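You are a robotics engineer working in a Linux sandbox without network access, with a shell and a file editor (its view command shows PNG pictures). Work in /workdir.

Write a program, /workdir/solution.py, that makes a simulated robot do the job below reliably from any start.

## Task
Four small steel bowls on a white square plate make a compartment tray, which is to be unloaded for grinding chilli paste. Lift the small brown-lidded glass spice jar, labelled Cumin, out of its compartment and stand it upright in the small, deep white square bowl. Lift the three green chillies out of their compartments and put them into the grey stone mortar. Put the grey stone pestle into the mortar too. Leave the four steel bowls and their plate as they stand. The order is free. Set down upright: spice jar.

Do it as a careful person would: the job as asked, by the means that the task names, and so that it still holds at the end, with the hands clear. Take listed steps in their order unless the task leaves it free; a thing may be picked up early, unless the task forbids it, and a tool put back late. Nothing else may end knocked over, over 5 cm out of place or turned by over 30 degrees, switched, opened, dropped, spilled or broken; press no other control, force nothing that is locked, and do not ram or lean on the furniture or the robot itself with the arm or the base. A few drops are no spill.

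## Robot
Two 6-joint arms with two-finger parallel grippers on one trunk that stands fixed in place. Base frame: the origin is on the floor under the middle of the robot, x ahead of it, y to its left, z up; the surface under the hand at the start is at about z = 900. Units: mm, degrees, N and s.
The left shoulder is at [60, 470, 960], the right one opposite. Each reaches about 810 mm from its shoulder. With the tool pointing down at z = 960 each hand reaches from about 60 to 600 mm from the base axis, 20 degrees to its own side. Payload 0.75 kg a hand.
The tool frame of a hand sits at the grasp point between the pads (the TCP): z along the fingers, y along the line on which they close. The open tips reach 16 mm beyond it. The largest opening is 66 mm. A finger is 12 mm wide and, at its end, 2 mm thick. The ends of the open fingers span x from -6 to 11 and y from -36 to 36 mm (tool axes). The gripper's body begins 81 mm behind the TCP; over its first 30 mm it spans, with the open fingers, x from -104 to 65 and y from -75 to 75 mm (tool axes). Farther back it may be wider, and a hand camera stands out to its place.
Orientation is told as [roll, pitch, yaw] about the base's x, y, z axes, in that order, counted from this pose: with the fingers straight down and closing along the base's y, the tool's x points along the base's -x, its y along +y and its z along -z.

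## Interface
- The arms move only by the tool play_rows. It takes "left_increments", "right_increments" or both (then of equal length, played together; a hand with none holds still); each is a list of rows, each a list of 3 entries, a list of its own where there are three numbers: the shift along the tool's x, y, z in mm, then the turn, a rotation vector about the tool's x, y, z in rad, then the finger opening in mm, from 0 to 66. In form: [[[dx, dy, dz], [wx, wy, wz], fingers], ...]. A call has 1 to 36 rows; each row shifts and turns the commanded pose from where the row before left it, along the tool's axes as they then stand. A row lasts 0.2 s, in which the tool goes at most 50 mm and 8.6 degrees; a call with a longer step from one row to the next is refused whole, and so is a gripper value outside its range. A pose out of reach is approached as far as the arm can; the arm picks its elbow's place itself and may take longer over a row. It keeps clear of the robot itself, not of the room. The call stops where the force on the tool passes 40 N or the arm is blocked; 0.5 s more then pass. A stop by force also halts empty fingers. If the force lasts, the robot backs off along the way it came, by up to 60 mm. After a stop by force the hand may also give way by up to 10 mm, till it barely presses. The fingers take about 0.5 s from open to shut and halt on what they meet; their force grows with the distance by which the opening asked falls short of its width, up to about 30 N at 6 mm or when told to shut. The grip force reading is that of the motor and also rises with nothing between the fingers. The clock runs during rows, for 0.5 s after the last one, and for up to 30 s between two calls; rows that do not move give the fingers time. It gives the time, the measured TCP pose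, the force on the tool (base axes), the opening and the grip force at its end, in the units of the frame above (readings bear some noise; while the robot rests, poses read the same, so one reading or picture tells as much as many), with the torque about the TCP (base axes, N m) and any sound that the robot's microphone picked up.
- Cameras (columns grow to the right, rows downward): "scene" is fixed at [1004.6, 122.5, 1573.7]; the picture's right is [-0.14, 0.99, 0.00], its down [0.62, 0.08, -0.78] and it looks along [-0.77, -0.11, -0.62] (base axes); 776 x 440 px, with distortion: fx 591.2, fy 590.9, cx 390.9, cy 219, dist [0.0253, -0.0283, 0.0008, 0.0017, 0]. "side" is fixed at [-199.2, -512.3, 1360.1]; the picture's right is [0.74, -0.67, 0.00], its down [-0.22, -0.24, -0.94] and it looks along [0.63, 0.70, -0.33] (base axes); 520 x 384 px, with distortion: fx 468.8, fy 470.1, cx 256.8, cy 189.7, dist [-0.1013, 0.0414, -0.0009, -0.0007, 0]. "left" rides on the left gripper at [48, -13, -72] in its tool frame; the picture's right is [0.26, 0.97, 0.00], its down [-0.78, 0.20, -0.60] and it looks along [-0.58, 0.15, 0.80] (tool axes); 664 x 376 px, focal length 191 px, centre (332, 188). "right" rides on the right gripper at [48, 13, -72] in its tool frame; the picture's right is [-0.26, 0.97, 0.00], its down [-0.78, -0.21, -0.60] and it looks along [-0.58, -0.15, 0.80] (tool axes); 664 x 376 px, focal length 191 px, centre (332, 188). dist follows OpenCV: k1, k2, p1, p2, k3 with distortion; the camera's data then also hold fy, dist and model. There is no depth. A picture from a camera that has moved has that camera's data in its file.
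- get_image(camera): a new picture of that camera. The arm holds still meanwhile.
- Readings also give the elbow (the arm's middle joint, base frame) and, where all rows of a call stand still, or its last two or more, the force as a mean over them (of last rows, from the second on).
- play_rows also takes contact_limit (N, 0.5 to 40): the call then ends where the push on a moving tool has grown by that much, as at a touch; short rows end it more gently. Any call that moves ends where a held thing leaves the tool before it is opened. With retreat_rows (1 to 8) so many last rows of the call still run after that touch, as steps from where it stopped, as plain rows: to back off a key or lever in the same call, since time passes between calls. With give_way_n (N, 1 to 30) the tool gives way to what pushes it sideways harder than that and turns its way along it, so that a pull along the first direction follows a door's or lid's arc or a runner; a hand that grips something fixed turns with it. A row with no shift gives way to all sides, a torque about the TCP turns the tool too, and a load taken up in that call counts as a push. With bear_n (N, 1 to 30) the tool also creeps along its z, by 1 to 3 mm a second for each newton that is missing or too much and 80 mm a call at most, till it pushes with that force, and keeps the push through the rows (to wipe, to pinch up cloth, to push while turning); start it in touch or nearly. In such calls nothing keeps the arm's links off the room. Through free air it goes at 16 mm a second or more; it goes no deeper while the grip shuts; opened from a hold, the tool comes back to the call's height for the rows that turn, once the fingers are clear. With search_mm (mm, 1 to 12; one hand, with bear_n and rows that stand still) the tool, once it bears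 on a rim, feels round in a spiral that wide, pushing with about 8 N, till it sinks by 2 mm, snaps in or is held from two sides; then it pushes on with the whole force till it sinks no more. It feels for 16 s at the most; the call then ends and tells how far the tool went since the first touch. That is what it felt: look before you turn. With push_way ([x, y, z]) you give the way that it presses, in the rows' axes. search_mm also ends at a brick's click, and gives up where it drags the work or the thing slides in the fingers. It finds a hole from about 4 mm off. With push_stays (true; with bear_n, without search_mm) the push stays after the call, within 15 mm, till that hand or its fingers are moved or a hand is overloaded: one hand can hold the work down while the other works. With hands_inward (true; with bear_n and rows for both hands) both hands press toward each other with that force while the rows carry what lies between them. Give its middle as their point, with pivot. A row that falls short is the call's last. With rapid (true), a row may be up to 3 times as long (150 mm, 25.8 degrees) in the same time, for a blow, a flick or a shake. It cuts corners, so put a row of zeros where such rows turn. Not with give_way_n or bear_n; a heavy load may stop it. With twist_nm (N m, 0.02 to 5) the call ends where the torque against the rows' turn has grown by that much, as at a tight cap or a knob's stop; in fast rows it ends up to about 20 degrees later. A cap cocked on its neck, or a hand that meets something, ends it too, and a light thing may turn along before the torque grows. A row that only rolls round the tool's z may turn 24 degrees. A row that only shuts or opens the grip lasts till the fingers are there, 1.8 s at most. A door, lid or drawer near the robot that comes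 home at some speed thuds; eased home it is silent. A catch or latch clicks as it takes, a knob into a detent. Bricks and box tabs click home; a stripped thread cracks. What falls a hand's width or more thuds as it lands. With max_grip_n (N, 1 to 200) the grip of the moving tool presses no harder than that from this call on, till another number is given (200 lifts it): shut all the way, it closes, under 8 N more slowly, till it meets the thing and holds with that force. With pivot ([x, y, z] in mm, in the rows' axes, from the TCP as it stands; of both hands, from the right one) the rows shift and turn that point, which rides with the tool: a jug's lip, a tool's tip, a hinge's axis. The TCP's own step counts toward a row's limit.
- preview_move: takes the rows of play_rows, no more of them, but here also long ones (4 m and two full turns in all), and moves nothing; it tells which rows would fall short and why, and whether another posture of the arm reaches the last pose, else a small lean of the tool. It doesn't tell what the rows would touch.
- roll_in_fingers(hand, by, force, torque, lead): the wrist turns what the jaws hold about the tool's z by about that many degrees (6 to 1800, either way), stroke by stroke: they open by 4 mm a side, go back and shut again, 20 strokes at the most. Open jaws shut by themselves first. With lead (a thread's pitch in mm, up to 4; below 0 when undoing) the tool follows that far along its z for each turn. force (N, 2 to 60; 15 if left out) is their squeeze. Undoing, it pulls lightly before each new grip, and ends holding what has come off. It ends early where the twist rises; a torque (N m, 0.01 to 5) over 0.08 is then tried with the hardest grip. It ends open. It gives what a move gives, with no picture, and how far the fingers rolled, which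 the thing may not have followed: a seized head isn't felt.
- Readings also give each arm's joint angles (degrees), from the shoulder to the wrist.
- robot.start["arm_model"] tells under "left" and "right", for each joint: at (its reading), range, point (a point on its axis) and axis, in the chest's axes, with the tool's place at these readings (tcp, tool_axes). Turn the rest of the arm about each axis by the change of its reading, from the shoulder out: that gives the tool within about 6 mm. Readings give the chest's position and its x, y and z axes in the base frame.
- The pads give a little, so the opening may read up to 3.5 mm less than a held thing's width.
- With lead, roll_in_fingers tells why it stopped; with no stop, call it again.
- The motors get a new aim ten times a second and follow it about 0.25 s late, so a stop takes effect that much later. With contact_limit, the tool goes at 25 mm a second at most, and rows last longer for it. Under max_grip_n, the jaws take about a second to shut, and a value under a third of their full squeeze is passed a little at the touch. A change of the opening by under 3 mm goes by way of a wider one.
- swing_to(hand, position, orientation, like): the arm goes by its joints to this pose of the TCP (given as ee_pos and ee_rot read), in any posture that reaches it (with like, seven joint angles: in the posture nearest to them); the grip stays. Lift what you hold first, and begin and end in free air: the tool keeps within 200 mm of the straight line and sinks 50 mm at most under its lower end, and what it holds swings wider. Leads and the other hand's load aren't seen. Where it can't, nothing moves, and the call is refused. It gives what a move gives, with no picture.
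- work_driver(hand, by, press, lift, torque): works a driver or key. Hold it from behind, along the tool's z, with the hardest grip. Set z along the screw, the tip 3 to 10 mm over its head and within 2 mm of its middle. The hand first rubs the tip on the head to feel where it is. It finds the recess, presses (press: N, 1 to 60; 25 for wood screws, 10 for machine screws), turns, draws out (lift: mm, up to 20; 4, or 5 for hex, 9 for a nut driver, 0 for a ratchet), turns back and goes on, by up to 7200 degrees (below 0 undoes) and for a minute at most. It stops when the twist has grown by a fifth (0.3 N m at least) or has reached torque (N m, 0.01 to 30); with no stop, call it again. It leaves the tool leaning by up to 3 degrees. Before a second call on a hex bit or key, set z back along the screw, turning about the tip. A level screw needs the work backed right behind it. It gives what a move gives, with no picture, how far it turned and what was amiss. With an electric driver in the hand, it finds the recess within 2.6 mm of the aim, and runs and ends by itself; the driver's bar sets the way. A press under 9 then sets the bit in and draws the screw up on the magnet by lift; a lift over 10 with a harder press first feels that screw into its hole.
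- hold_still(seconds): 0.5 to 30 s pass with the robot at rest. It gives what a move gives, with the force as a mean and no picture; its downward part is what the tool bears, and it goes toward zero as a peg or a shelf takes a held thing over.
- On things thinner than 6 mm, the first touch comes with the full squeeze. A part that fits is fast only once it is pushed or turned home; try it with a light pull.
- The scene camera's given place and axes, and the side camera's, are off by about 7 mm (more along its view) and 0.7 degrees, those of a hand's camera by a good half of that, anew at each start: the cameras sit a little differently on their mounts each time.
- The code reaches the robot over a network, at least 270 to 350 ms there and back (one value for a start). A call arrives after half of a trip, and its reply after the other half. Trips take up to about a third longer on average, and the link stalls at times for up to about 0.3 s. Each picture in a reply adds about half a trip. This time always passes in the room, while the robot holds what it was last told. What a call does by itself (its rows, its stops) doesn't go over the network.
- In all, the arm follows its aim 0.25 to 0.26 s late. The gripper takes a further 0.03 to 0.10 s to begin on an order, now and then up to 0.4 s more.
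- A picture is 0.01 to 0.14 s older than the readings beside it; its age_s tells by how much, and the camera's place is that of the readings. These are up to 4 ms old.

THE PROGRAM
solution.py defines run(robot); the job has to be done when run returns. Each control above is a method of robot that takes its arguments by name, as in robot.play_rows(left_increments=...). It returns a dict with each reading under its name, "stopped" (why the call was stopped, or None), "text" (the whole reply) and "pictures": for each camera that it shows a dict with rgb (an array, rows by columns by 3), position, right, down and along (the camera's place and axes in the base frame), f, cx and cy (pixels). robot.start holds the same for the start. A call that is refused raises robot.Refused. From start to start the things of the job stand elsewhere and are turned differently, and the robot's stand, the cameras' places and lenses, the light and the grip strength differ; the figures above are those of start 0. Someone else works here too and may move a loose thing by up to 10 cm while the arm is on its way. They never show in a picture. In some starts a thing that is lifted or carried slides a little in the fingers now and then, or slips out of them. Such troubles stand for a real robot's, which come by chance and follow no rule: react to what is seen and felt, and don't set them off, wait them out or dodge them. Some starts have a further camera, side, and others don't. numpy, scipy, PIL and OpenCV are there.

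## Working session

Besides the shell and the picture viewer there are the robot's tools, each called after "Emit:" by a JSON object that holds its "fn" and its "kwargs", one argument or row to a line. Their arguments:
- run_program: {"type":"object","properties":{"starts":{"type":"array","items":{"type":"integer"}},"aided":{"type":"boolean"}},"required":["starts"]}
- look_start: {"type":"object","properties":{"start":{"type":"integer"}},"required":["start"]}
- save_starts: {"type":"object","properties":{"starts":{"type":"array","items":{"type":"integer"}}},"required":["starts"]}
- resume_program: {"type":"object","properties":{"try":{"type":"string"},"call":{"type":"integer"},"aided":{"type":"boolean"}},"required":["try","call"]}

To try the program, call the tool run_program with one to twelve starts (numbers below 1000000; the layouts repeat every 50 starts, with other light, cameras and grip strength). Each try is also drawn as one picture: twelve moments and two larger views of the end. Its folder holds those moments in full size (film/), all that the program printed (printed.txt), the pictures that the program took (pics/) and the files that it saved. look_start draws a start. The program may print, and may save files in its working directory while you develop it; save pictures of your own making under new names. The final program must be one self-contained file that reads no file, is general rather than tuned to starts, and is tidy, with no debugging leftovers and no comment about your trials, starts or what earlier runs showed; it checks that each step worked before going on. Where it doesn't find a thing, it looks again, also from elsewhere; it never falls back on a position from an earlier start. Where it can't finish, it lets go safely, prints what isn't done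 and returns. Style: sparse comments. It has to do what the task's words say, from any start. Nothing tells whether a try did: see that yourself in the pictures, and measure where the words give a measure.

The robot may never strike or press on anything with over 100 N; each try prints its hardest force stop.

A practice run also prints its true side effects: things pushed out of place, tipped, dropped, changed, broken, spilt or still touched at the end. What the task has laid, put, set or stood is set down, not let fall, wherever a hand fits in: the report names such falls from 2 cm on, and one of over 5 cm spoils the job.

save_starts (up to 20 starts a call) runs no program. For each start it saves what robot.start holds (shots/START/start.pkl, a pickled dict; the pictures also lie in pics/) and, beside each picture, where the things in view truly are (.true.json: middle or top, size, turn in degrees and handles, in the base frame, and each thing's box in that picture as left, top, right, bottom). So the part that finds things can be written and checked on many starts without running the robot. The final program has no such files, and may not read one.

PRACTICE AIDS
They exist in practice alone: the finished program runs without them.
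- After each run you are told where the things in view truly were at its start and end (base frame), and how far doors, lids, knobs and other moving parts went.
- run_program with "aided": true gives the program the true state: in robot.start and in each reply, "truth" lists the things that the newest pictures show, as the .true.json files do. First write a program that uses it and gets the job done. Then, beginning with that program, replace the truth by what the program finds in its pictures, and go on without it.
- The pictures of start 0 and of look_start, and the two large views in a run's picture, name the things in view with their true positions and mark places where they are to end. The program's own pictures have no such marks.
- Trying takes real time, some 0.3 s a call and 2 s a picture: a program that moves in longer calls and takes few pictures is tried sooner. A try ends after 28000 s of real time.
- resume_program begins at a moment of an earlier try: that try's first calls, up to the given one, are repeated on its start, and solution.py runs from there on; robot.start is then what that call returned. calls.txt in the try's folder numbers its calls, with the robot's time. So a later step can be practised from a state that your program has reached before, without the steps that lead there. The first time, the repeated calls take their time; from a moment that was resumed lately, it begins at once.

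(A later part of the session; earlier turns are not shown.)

Emit:
{"fn": "run_program", "kwargs": {
  "starts": [252,253,255,261,268],
  "aided": true
}}

```text
start 252: the program ran to its end; ended at 788 s after 350 calls; force stops 0; side effects: bowl was pushed out of place; picture: runs/032_start252/film.png
truly, at the start (base frame, mm): spice jar middle [403.0, -123.0, 957.0], turned -90.0 degrees; square bowl middle [313.0, 63.0, 929.0], turned -89.0 degrees; chilli middle [403.0, -217.0, 949.0], turned -90.0 degrees; mortar middle [492.0, 60.0, 945.0], turned 177.0 degrees; chilli middle [497.0, -123.0, 949.0], turned -90.0 degrees; chilli middle [497.0, -217.0, 949.0], turned -90.0 degrees; pestle middle [405.0, 297.0, 919.0], turned -113.0 degrees; lid middle [403.0, -123.0, 1001.0], turned -90.0 degrees; small steel bowl middle [403.0, -123.0, 921.0], turned -90.0 degrees; small steel bowl middle [403.0, -217.0, 921.0], turned -90.0 degrees; square plate middle [450.0, -170.0, 908.0], turned -90.0 degrees; small steel bowl middle [497.0, -123.0, 921.0], turned -90.0 degrees; small steel bowl middle [497.0, -217.0, 921.0], turned -90.0 degrees; measuring jug middle [650.0, 585.0, 972.0], turned -110.0 degrees; chilli paste bowl middle [585.0, 247.0, 918.0], turned -90.0 degrees
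truly, at the end (base frame, mm): spice jar middle [272.0, 79.0, 953.0], turned 56.0 degrees; square bowl middle [272.0, 82.0, 929.0], turned -35.0 degrees; chilli middle [501.0, 71.0, 960.0], turned -109.0 degrees; mortar middle [508.0, 58.0, 945.0], turned -177.0 degrees; chilli middle [482.0, 75.0, 973.0], turned -100.0 degrees; chilli middle [531.0, 87.0, 977.0], turned -121.0 degrees; pestle middle [486.0, 64.0, 983.0], turned -32.0 degrees; peeled garlic clove middle [560.0, -478.0, 908.0]; garlic bowl middle [570.0, -480.0, 912.0], turned -90.0 degrees; peeled garlic clove middle [580.0, -481.0, 908.0]; mixer plug middle [610.0, -723.0, 1110.0], turned -180.0 degrees; small steel bowl middle [403.0, -217.0, 921.0], turned -90.0 degrees; measuring jug middle [650.0, 585.0, 972.0], turned -110.0 degrees; small steel bowl middle [497.0, -218.0, 921.0], turned -90.0 degrees; chilli paste bowl middle [585.0, 247.0, 918.0], turned -90.0 degrees; square plate middle [450.0, -170.0, 908.0], turned -90.0 degrees
truly, parts that move: socket switch turns from -8 (shut) to 8 (open) degrees: 8 at the start, 8 to 8 on the way, 8 at the end; top right counter unit drawer slides from 0 (shut) to 475 (open) mm: 0 at the start, 0 to 0 on the way, 0 at the end; right counter cupboard door turns from 0 (shut) to 108 (open) degrees: 0 at the start, 0 to 0 on the way, 0 at the end; top left counter unit drawer slides from 0 (shut) to 475 (open) mm: 0 at the start, 0 to 0 on the way, 0 at the end
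TEST DROP jar at [ 371.  -30. 1093.] call 54
TEST DROP jar at [ 440.  114. 1051.] call 100
the pestle has moved

start 253: the program ran to its end; ended at 704 s after 303 calls; force stops 0; side effects: none; picture: runs/032_start253/film.png
truly, at the start (base frame, mm): spice jar middle [403.0, -123.0, 957.0], turned -90.0 degrees; square bowl middle [336.0, 57.0, 929.0], turned 121.0 degrees; chilli middle [403.0, -217.0, 949.0], turned -90.0 degrees; mortar middle [519.0, 38.0, 945.0], turned -9.0 degrees; chilli middle [497.0, -123.0, 949.0], turned -90.0 degrees; chilli middle [497.0, -217.0, 949.0], turned -90.0 degrees; pestle middle [397.0, 273.0, 919.0], turned -6.0 degrees; lid middle [403.0, -123.0, 1001.0], turned -90.0 degrees; small steel bowl middle [403.0, -217.0, 921.0], turned -90.0 degrees; small steel bowl middle [403.0, -123.0, 921.0], turned -90.0 degrees; square plate middle [450.0, -170.0, 908.0], turned -90.0 degrees; small steel bowl middle [497.0, -217.0, 921.0], turned -90.0 degrees; small steel bowl middle [497.0, -123.0, 921.0], turned -90.0 degrees; measuring jug middle [650.0, 585.0, 972.0], turned -110.0 degrees; chilli paste bowl middle [585.0, 247.0, 918.0], turned -90.0 degrees
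truly, at the end (base frame, mm): spice jar middle [328.0, 50.0, 953.0], turned -72.0 degrees; square bowl middle [336.0, 57.0, 929.0], turned 121.0 degrees; chilli middle [493.0, 62.0, 972.0], turned -108.0 degrees; mortar middle [519.0, 38.0, 945.0], turned -9.0 degrees; chilli middle [528.0, 64.0, 969.0], turned -175.0 degrees; chilli middle [538.0, 35.0, 960.0], turned -134.0 degrees; pestle middle [544.0, 13.0, 999.0], turned 145.0 degrees; socket switch middle [532.0, -730.0, 1109.0], turned to 8.0 degrees (shut -8.0, open 8.0); peeled garlic clove middle [560.0, -478.0, 908.0]; garlic bowl middle [570.0, -480.0, 912.0], turned -90.0 degrees; peeled garlic clove middle [580.0, -481.0, 908.0]; mixer plug middle [610.0, -723.0, 1110.0], turned -180.0 degrees; small steel bowl middle [403.0, -217.0, 921.0], turned -90.0 degrees; measuring jug middle [650.0, 585.0, 972.0], turned -110.0 degrees; small steel bowl middle [509.0, -218.0, 921.0], turned -91.0 degrees; chilli paste bowl middle [585.0, 247.0, 918.0], turned -90.0 degrees
truly, parts that move: socket switch turns from -8 (shut) to 8 (open) degrees: 8 at the start, 8 to 8 on the way, 8 at the end; top left counter unit drawer slides from 0 (shut) to 475 (open) mm: 0 at the start, 0 to 0 on the way, 0 at the end
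TEST DROP chilli at [ 493. -211. 1027.] call 74
TEST DROP chilli at [ 509.   20. 1110.] call 140

start 255: the program ran to its end; ended at 786 s after 332 calls; force stops 0; side effects: none; picture: runs/032_start255/film.png
truly, at the start (base frame, mm): spice jar middle [403.0, -123.0, 957.0], turned -90.0 degrees; square bowl middle [307.0, 97.0, 929.0], turned 89.0 degrees; chilli middle [403.0, -217.0, 949.0], turned -90.0 degrees; mortar middle [512.0, 40.0, 945.0], turned 87.0 degrees; chilli middle [497.0, -123.0, 949.0], turned -90.0 degrees; chilli middle [497.0, -217.0, 949.0], turned -90.0 degrees; pestle middle [419.0, 296.0, 919.0], turned -50.0 degrees; lid middle [403.0, -123.0, 1001.0], turned -90.0 degrees; small steel bowl middle [403.0, -217.0, 921.0], turned -90.0 degrees; small steel bowl middle [403.0, -123.0, 921.0], turned -90.0 degrees; square plate middle [450.0, -170.0, 908.0], turned -90.0 degrees; small steel bowl middle [497.0, -217.0, 921.0], turned -90.0 degrees; small steel bowl middle [497.0, -123.0, 921.0], turned -90.0 degrees; measuring jug middle [650.0, 585.0, 972.0], turned -110.0 degrees; chilli paste bowl middle [585.0, 247.0, 918.0], turned -90.0 degrees
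truly, at the end (base frame, mm): spice jar middle [309.0, 97.0, 953.0], turned -69.0 degrees; square bowl middle [307.0, 97.0, 929.0], turned 89.0 degrees; chilli middle [492.0, 73.0, 977.0], turned -124.0 degrees; mortar middle [512.0, 40.0, 945.0], turned 87.0 degrees; chilli middle [517.0, 69.0, 971.0], turned -161.0 degrees; chilli middle [516.0, 21.0, 960.0], turned 154.0 degrees; pestle middle [552.0, 46.0, 995.0], turned -161.0 degrees; socket switch middle [532.0, -730.0, 1109.0], turned to 8.0 degrees (shut -8.0, open 8.0); peeled garlic clove middle [560.0, -479.0, 908.0]; garlic bowl middle [570.0, -480.0, 912.0], turned -90.0 degrees; peeled garlic clove middle [580.0, -481.0, 908.0]; mixer plug middle [610.0, -723.0, 1110.0], turned 180.0 degrees; small steel bowl middle [403.0, -217.0, 921.0], turned -90.0 degrees; measuring jug middle [650.0, 585.0, 972.0], turned -110.0 degrees; small steel bowl middle [509.0, -222.0, 921.0], turned -91.0 degrees; chilli paste bowl middle [585.0, 247.0, 918.0], turned -90.0 degrees
truly, parts that move: socket switch turns from -8 (shut) to 8 (open) degrees: 8 at the start, 8 to 8 on the way, 8 at the end; top left counter unit drawer slides from 0 (shut) to 475 (open) mm: 0 at the start, 0 to 0 on the way, 0 at the end
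TEST DROP chilli at [ 497. -207. 1024.] call 74
TEST DROP chilli at [ 509.   46. 1109.] call 140
the pestle has moved

start 261: the program ran to its end; ended at 708 s after 312 calls; force stops 0; side effects: chilli was dropped, not set down; chilli was let fall 10 cm into its place; picture: runs/032_start261/film.png
truly, at the start (base frame, mm): spice jar middle [453.0, -173.0, 957.0], turned -90.0 degrees; square bowl middle [380.0, 12.0, 929.0], turned -114.0 degrees; chilli middle [453.0, -267.0, 949.0], turned -90.0 degrees; mortar middle [553.0, -1.0, 945.0], turned 81.0 degrees; chilli middle [547.0, -173.0, 949.0], turned -90.0 degrees; chilli middle [547.0, -267.0, 949.0], turned -90.0 degrees; pestle middle [472.0, 200.0, 919.0], turned 24.0 degrees; lid middle [453.0, -173.0, 1001.0], turned -90.0 degrees; small steel bowl middle [453.0, -173.0, 921.0], turned -90.0 degrees; small steel bowl middle [453.0, -267.0, 921.0], turned -90.0 degrees; square plate middle [500.0, -220.0, 908.0], turned -90.0 degrees; small steel bowl middle [547.0, -173.0, 921.0], turned -90.0 degrees; small steel bowl middle [547.0, -267.0, 921.0], turned -90.0 degrees
truly, at the end (base frame, mm): spice jar middle [382.0, 12.0, 953.0], turned -71.0 degrees; square bowl middle [380.0, 12.0, 929.0], turned -114.0 degrees; chilli middle [534.0, 30.0, 973.0], turned -122.0 degrees; mortar middle [553.0, -1.0, 945.0], turned 81.0 degrees; chilli middle [562.0, 25.0, 972.0], turned -155.0 degrees; chilli middle [580.0, -1.0, 961.0], turned 57.0 degrees; pestle middle [566.0, -28.0, 989.0], turned 153.0 degrees; small steel bowl middle [453.0, -267.0, 921.0], turned -90.0 degrees; peeled garlic clove middle [610.0, -529.0, 908.0]; garlic bowl middle [620.0, -530.0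, 912.0], turned -90.0 degrees; socket switch middle [582.0, -780.0, 1109.0], turned to 8.0 degrees (shut -8.0, open 8.0); peeled garlic clove middle [630.0, -531.0, 908.0]; small steel bowl middle [558.0, -269.0, 921.0], turned -88.0 degrees; square plate middle [500.0, -220.0, 908.0], turned -90.0 degrees; measuring jug middle [700.0, 535.0, 972.0], turned -110.0 degrees; small steel bowl middle [453.0, -173.0, 921.0], turned -91.0 degrees
truly, parts that move: top left counter unit drawer slides from 0 (shut) to 475 (open) mm: 0 at the start, 0 to 0 on the way, 0 at the end; socket switch turns from -8 (shut) to 8 (open) degrees: 8 at the start, 8 to 8 on the way, 8 at the end
TEST DROP chilli at [ 541. -256. 1024.] call 74
TEST DROP chilli at [ 553.   -7. 1105.] call 141

start 268: the program ran to its end; ended at 824 s after 348 calls; force stops 0; side effects: chilli was dropped, not set down; chilli was let fall 9 cm into its place; picture: runs/032_start268/film.png
truly, at the start (base frame, mm): spice jar middle [403.0, -223.0, 957.0], turned -90.0 degrees; square bowl middle [318.0, -38.0, 929.0], turned 80.0 degrees; chilli middle [403.0, -317.0, 949.0], turned -90.0 degrees; mortar middle [517.0, -75.0, 945.0], turned 4.0 degrees; chilli middle [497.0, -223.0, 949.0], turned -90.0 degrees; chilli middle [497.0, -317.0, 949.0], turned -90.0 degrees; pestle middle [415.0, 170.0, 919.0], turned 117.0 degrees; lid middle [403.0, -223.0, 1001.0], turned -90.0 degrees; small steel bowl middle [403.0, -223.0, 921.0], turned -90.0 degrees; small steel bowl middle [403.0, -317.0, 921.0], turned -90.0 degrees; square plate middle [450.0, -270.0, 908.0], turned -90.0 degrees; small steel bowl middle [497.0, -223.0, 921.0], turned -90.0 degrees; small steel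 bowl middle [497.0, -317.0, 921.0], turned -90.0 degrees; measuring jug middle [650.0, 485.0, 972.0], turned -110.0 degrees
truly, at the end (base frame, mm): spice jar middle [323.0, -37.0, 953.0], turned -67.0 degrees; square bowl middle [318.0, -38.0, 929.0], turned 80.0 degrees; chilli middle [496.0, -46.0, 973.0], turned -122.0 degrees; mortar middle [517.0, -75.0, 945.0], turned 4.0 degrees; chilli middle [509.0, -55.0, 962.0], turned 62.0 degrees; chilli middle [503.0, -55.0, 973.0], turned -112.0 degrees; pestle middle [519.0, -59.0, 992.0], turned -60.0 degrees; small steel bowl middle [403.0, -317.0, 921.0], turned -90.0 degrees; small steel bowl middle [497.0, -317.0, 921.0], turned -90.0 degrees; square plate middle [450.0, -270.0, 908.0], turned -90.0 degrees; peeled garlic clove middle [560.0, -578.0, 908.0]; small steel bowl middle [403.0, -224.0, 921.0], turned -92.0 degrees; garlic bowl middle [570.0, -580.0, 912.0], turned -90.0 degrees; measuring jug middle [650.0, 485.0, 972.0], turned -110.0 degrees; peeled garlic clove middle [580.0, -581.0, 908.0]; small steel bowl middle [496.0, -224.0, 921.0], turned -90.0 degrees
truly, parts that move: top left counter unit drawer slides from 0 (shut) to 475 (open) mm: 0 at the start, 0 to 0 on the way, 0 at the end
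TEST DROP chilli at [ 523.  -76. 1087.] call 76
TEST DROP chilli at [ 528. -122. 1082.] call 147
the left arm stopped in row 12 (left hand): the held thing left the tool; the commanded pose is now the measured one
```

```bash
cd /workdir; sed -i 's/\\|SWING//' dev/S; N=14 dev/S 032
```

```text
== 032_start252 8 picks, down: 2.4F5 4.F17 0.7F7 -0.F7 23.8F16 32.7F16 16.6F10 
 123 NUDGE [ 403. -123.] [ 0. -4. 0.] call 54 ['travel', 'move', 'trace', 'play_rows']
 123 SETBACK TEST DROP jar at [ 371. -30. 1093.] call 54
 140 MOVED square bowl [-10. 22. 0.] yaw -89.0 -78.0 v23
 181 plan left 175 0 [-61. 33. 71. 24. 59. 39.] RELAY 1.7s
 203 plan left 168 0 [-61. 30. 75. 27. 54. 37.] RELAY 1.6s
 223 MOVED mortar [16. -3. 0.] yaw 177.0 -177.0 v39
 229 SETBACK TEST DROP jar at [ 440. 114. 1051.] call 100
 247 MOVED square bowl [-4. 2. 0.] yaw -35.0 -35.0 v40
 580 MOVED pestle [-36. 57. 0.] yaw -113.0 -141.0 v97
 580 SETBACK the pestle has moved
s[0 -3 953]903 c[-7 13 960]912 c[-26 17 973]915 c[23 29 977]920 p[-22 6 983]923 
== 032_start253 7 picks, down: 3.4F8 2.7F24 1.2F8 0.8F11 20.F12 10.F8 
 173 SETBACK TEST DROP chilli at [ 493. -211. 1027.] call 74
 314 NUDGE [ 497. -217.] [10. -1. -2.] call 137 ['transfer', 'pick', 'set_grip', 'play_rows']
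 324 SETBACK TEST DROP chilli at [ 509. 20. 1110.] call 140
s[-8 -7 953]903 c[-26 24 972]915 c[9 26 969]915 c[19 -3 960]911 p[25 -25 999]936 
== 032_start255 8 picks, down: 3.5F7 1.7F5 4.9F9 1.8F9 6.5F4 
 174 SETBACK TEST DROP chilli at [ 497. -207. 1024.] call 74
 312 NUDGE [ 497. -217.] [ 3. -2. -1.] call 136 ['pick', 'move', 'trace', 'play_rows']
 314 NUDGE [ 500. -219.] [ 8. -5. -6.] call 137 ['transfer', 'pick', 'set_grip', 'play_rows']
 317 NUDGE [ 508. -224.] [1. 2. 6.] call 138 ['pick', 'move', 'trace', 'play_rows']
 324 SETBACK TEST DROP chilli at [ 509. 46. 1109.] call 140
 590 SETBACK the pestle has moved
s[2 0 953]903 c[-20 33 977]920 c[5 29 971]918 c[4 -19 960]912 p[40 6 995]915 
== 032_start261 6 picks, down: 3.1F9 2.1F13 5.8F10 27.7F11 33.3F15 18.F13 
 165 SETBACK TEST DROP chilli at [ 541. -256. 1024.] call 74
 303 NUDGE [ 547. -267.] [ 9. -4. -4.] call 138 ['transfer', 'pick', 'set_grip', 'play_rows']
 305 NUDGE [ 556. -271.] [2. 2. 6.] call 139 ['pick', 'move', 'trace', 'play_rows']
 312 SETBACK TEST DROP chilli at [ 553. -7. 1105.] call 141
s[2 0 953]903 c[-19 31 973]916 c[9 26 972]914 c[27 0 961]911 p[13 -27 989]917 
== 032_start268 7 picks, down: 4.8F13 -0.6F15 3.8F7 3.5F5 
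 176 SETBACK TEST DROP chilli at [ 523. -76. 1087.] call 76
 351 SETBACK TEST DROP chilli at [ 528. -122. 1082.] call 147
 635 REPLY stopped in row 12 (left hand): the held thing left the tool; the commanded pose is now the measured
 635 SETBACK the left arm stopped in row 12 (left hand): the held thing left the tool; the commanded pose is n
s[5 1 953]903 c[-21 29 973]917 c[-8 20 962]915 c[-14 20 973]928 p[2 16 992]917 
```

```bash
cd /workdir && ls && wc -l src/*.py && cat dev/stub.py && cat dev/spy.py && cat dev/drop.json
```

```text
dev
pics
runs
shots
solution.py
src
src_010
src_015
src_024
start0
  159 src/a_geometry.py
  199 src/b_arm.py
  199 src/c_eye.py
  235 src/d_see.py
  210 src/e_plan.py
  416 src/f_job.py
 1418 total
import glob
for n in sorted(glob.glob('/workdir/src/*.py'))+['/workdir/dev/spy.py']:
    exec(compile(open(n).read(),n,'exec'))
# development-only logging wrapped round the real code
import pickle,time,traceback,sys
np.set_printoptions(suppress=True,linewidth=200,precision=1)
_K={'spice jar':'jar','square bowl':'bowl','chilli':'chilli','mortar':'mortar','pestle':'pestle'}
_S=dict(truth=[],clock=0,views=[],moves=[],events=[],calls=0)
_LOG=open('log.txt','w')
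def _P(*a): print('%4d'%_S['clock'],*a,file=_LOG,flush=True)
def _t(t):
    c=t.centre; s='%s(%d,%d,%d)'%(t.kind,*c.round())
    if t.kind in COUNT: s+=' az%d el%d'%(np.degrees(np.arctan2(t.axis[1],t.axis[0])),np.degrees(np.arcsin(np.clip(t.axis[2],-1,1))))
    T=[u for u in _S['truth'] if _K.get(u['name'])==t.kind]
    if T:
        u=min(T,key=lambda u:norm(u['centre']-c)); e=c-u['centre']
        if t.kind not in COUNT: e[2]=0
        s+=' err[%d,%d,%d]'%tuple(e.round())
        if t.kind in COUNT: s+=' y%d t%d z%d-%d'%(u['yaw'],u['tilt'],*u['foot_top_z'])
    return s
def _wrap(owner,name,after=None,before=None):
    f=owner[name] if isinstance(owner,dict) else getattr(owner,name)
    def g(*a,**k):
        caller=sys._getframe(1).f_code.co_name
        if before: before(*a)
        t0=time.process_time(); r=f(*a,**k); _S['dt']=time.process_time()-t0; _S['caller']=caller
        if after: after(r,*a)
        return r
    owner.__setitem__(name,g) if isinstance(owner,dict) else setattr(owner,name,g)
def _state(t): return (t.kind,t.centre,t.frame,t.bend)
def _ev(name,thing,views,**k): _S['events'].append(dict(name=name,thing=thing and _state(thing),views=[v.id for v in views],clock=_S['clock'],**k))
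def _view(r,v,*a): [o.__dict__.pop('cues',0) for o in _S['views'][:-8]]; v.id=len(_S['views']); v.truth=_S['last']; v.clock=_S['clock']; _S['views'].append(v)
_wrap(View,'__init__',_view)
G=globals()
_wrap(G,'find',lambda r,k,v,*a:_P('  find',k,'v%d/%d'%(v[-1].id,len(v)),*['| %.2f %s'%(s,_t(t) if s>.6*SURE[k] and (i<COUNT.get(k,1) or s>SURE[k]) else '') for i,(t,s) in enumerate(r[:COUNT.get(k,1)+1])]))
_wrap(G,'find_container',lambda r,k,v,*a:_P('  find',k,'v%d/%d'%(v[-1].id,len(v)),'%.2f'%r[1],_t(r[0])))
_wrap(G,'find_inside',lambda r,k,m,v,*a:(_ev('inside',m,v,kind=k),_P('  inside',k,*['| %.2f %s'%(s,_t(t) if s>.18 else '') for t,s in r[:4]])))
def _refine(r,t,views,*a):
    if _S['caller'] not in('fit_from_aside','fit_either_way','align','find_inside','find','find_container'):
        _ev(_S['caller'],t,views,out=_state(r[0])); _P('   ',_S['caller'],'v%d'%views[-1].id,'%.2f'%r[1],_t(r[0]),*['%.2f/%.1f'%judge(r[0],v) for v in list(dict.fromkeys(views))[-3:]])
_wrap(G,'refine',_refine)
_wrap(G,'fit_either_way',lambda r,t,views,*a:_S['caller']!='find' and (_ev('inspect',t,views,out=_state(r[0])),_P('    inspect v%d %.2f'%(views[-1].id,r[1]),_t(r[0]),*['%.2f/%.1f'%judge(r[0],v) for v in views])))
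_wrap(Job,'choose_grasp',lambda r,*_:_P('    plan',r.arm.name,'%.0f'%r.cost,r.station,r.q.round(),'RELAY' if r.stopovers else '','%.1fs'%_S['dt']))
_wrap(G,'plan_place',lambda q,a,*_:_P('    place',None) if q is None else _P('    place',q.round(),a.forward(q)[0],_t(a.load.moved(*a.forward(q))).split(' err')[0]))
_wrap(G,'align',lambda r,arms,*_:[_P(a.name,a.offset,a.drift) for a in arms])
_wrap(Job,'read_views',lambda r,j:(_ev('stock',None,j.views),_P('STOCK doubt',len(r),'loose',[t.kind for t in j.loose],'placed',[t.kind for t in j.placed])))
_wrap(Job,'pick',before=lambda j,t,*a:_P('PICK',_t(t),'call',_S['calls'],'rss',__import__('resource').getrusage(0).ru_maxrss//1000))
def _near(kind,c):
    T=[u for u in _S.get('now',[]) if _K.get(u['name'])==kind]
    return T and min(T,key=lambda u:norm(u['centre']-c))
def _rel0(j,a):
    _S['rel']=None
    if a.load is not None:
        t=a.load.moved(*a.pose); _S['rel']=(t,_near(t.kind,t.centre),a.opening)
def _rel1(r,j,a):
    if _S['rel'] and _S['rel'][1]:
        t,u,g=_S['rel']; w=_near(t.kind,np.array(u['centre'])-[0,0,8]) or u
        _P('  RELEASED',t.kind,'err',(t.centre-u['centre']).round(),'z',u['foot_top_z'],'moved',np.subtract(w['centre'],u['centre']).round(),'z',w['foot_top_z'])
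_wrap(Job,'release',_rel1,_rel0)
def _low(r,j,a,q):
    t=a.load.moved(*a.pose); u=_near(t.kind,t.centre)
    if u: _P('    lowered short %d'%r,'err',(t.centre-u['centre']).round(),'z',u['foot_top_z'],'call',_S['calls'])
_wrap(Job,'lower',_low)
_wrap(G,'fit_from_aside',lambda r,t,w,v:_P('    aside v%d %.2f/%.1f'%(v.id,*judge(r,v)),_t(r)))
_wrap(Arm,'set_grip',lambda r,a,*_:_P('    grip',a.grip,'->',a.opening,a.pose[0]))
def _move(r,a,*w):
    _S['moves'].append(dict(h=a.name,w=w,q=a.joints,cmd=a.command,read=a.read_pose,rq=a.read_joints,play=a.play,trim=a.trim,caller=_S['caller']))
    if _S['caller'] not in('travel','stand_aside') or norm(a.pose[0]-a.forward(w[-1])[0])>10: _P('      move',_S['caller'],'miss',a.pose[0]-a.forward(w[-1])[0],'g',a.opening,'F%d'%norm(a.force))
_wrap(Arm,'move',_move)
_wrap(Setback,'__init__',lambda r,s,*a:_P('SETBACK',*a))
import json as _json
_DROP=_json.load(open('/workdir/dev/drop.json')); _rows=Arm.play_rows; _take=Arm.take
def _take2(a,t):
    if a.load is None:
        rg=_S.setdefault('rg',np.random.default_rng(int(a.robot.start['pictures']['scene']['f']*100)+_DROP['seed']))
        _S['fuse']=int(rg.integers(*_DROP['rows'])) if rg.random()<_DROP[t.kind] and _S.get('drops',0)<_DROP['most'] else None
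    _take(a,t)
def _rows2(a,rows,**o):
    k=_S.get('fuse')
    if a.load is None or k is None: return _rows(a,rows,**o)
    if k>len(rows): _S['fuse']-=len(rows); return _rows(a,rows,**o)
    _S['fuse']=None; _S['drops']=_S.get('drops',0)+1; z=[0,0,0]; w=min(a.opening+12,66)
    _rows(a,rows[:k]+[r[:2]+[w] for r in rows[k:k+2]]+[[z,z,w]]*3+[[z,z,0]]*2); a.command=None
    raise Setback('TEST DROP %s at %s call %d'%(a.load.kind,a.pose[0].round(),_S['calls']))
Arm.take,Arm.play_rows=_take2,_rows2
_wrap(Arm,'swing',lambda r,a,*_:_S['clock']>60 and _P('SWING',a.joints))
class _Robot:
    def __init__(s,r): s.r=r; s.start=r.start; s.Refused=r.Refused
    def get_image(s,**k):
        _S['calls']+=1; r=s.r.get_image(**k); T=_S['last']=r.get('truth',[])
        for t in T:
            U=[u for u in _S['truth'] if u['name']==t['name']]
            if U and t['name'] in('square bowl','mortar','pestle','spice jar'):
                d=np.subtract(t['centre'],U[0]['centre'])
                if norm(d)>3 and abs(d[2])<3 and t['foot_top_z'][0]<912: _P('MOVED',t['name'],d,'yaw',U[0]['yaw'],t['yaw'],'v%d'%len(_S['views']))
        _S['truth']=T+[u for u in _S['truth'] if u['name'] not in [t['name'] for t in T] or (u['name']=='chilli' and all(t['name']!='chilli' or norm(np.subtract(t['centre'],u['centre']))>60 for t in T) and u['foot_top_z'][1]<965)]
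        return {'pictures':r['pictures']}
    def __getattr__(s,n):
        def f(**k):
            _S['calls']+=1; r=dict(getattr(s.r,n)(**k)); _S['clock']=r.get('clock',0); _S['now']=r.pop('truth',0) or _S.get('now',[])
            for t in _S['now']:
                if t['name']=='small steel bowl':
                    K=_S.setdefault('bowls',[]); c=np.r_[t['centre'][:2],t['yaw']*.5]; i=[i for i,u in enumerate(K) if norm((u-c)[:2])<45]
                    if not i: K.append(c)
                    elif norm(K[i[0]]-c)>3: _P('NUDGE',K[i[0]][:2],(c-K[i[0]])*[1,1,2],'call',_S['calls'],[f.name for f in traceback.extract_stack() if 'src' in f.filename][-6:-2]); K[i[0]]=c
            if _S['clock']>_DROP.get('until',1e9): raise TimeoutError
            x=[k for k in r if 'sound' in k or 'heard' in k]
            if r['stopped'] or x: _P('REPLY',r['stopped'],[(k,r[k]) for k in x],r['left_grip_width'],r['right_grip_width'],r['left_ee_pos'],r['right_ee_pos'])
            return r
        return f
_run=run
def run(robot):
    try:
        _run(_Robot(robot)); T=robot.get_image(camera='scene').get('truth',[]); C={t['name']:t for t in _S['truth']+T}
        for t in T:
            if _K.get(t['name']) in COUNT: _P('FINAL',t['name'],np.subtract(t['centre'],C['square bowl' if 'jar' in t['name'] else 'mortar']['centre'][:2]+[0]).round(),'t',t['tilt'],t['foot_top_z'])
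    except TimeoutError: _P('CUT')
    except Exception: _P(traceback.format_exc()); raise
    finally:
        V=_S['views']; E={v.eye.arm.name:v.eye for v in V}
        pickle.dump(dict(start={k:v for k,v in robot.start.items()},events=_S['events'],moves=_S['moves'],
            eyes={h:dict(shift=e.shift,skew=e.skew,cast=e.cast,white=e.white,offset=e.arm.offset,drift=e.arm.drift) for h,e in E.items()},
            views=[dict({k:x for k,x in v.__dict__.items() if k not in('eye','cues')},h=v.eye.arm.name) for v in V]),open('log.pkl','wb'))
        _P('END cpu %.0f'%time.process_time(),'rss',__import__('resource').getrusage(0).ru_maxrss//1000)
{"seed":1,"rows":[5,34],"most":2,"jar":0.6,"chilli":0.4,"pestle":0.7,"until":1700}
```

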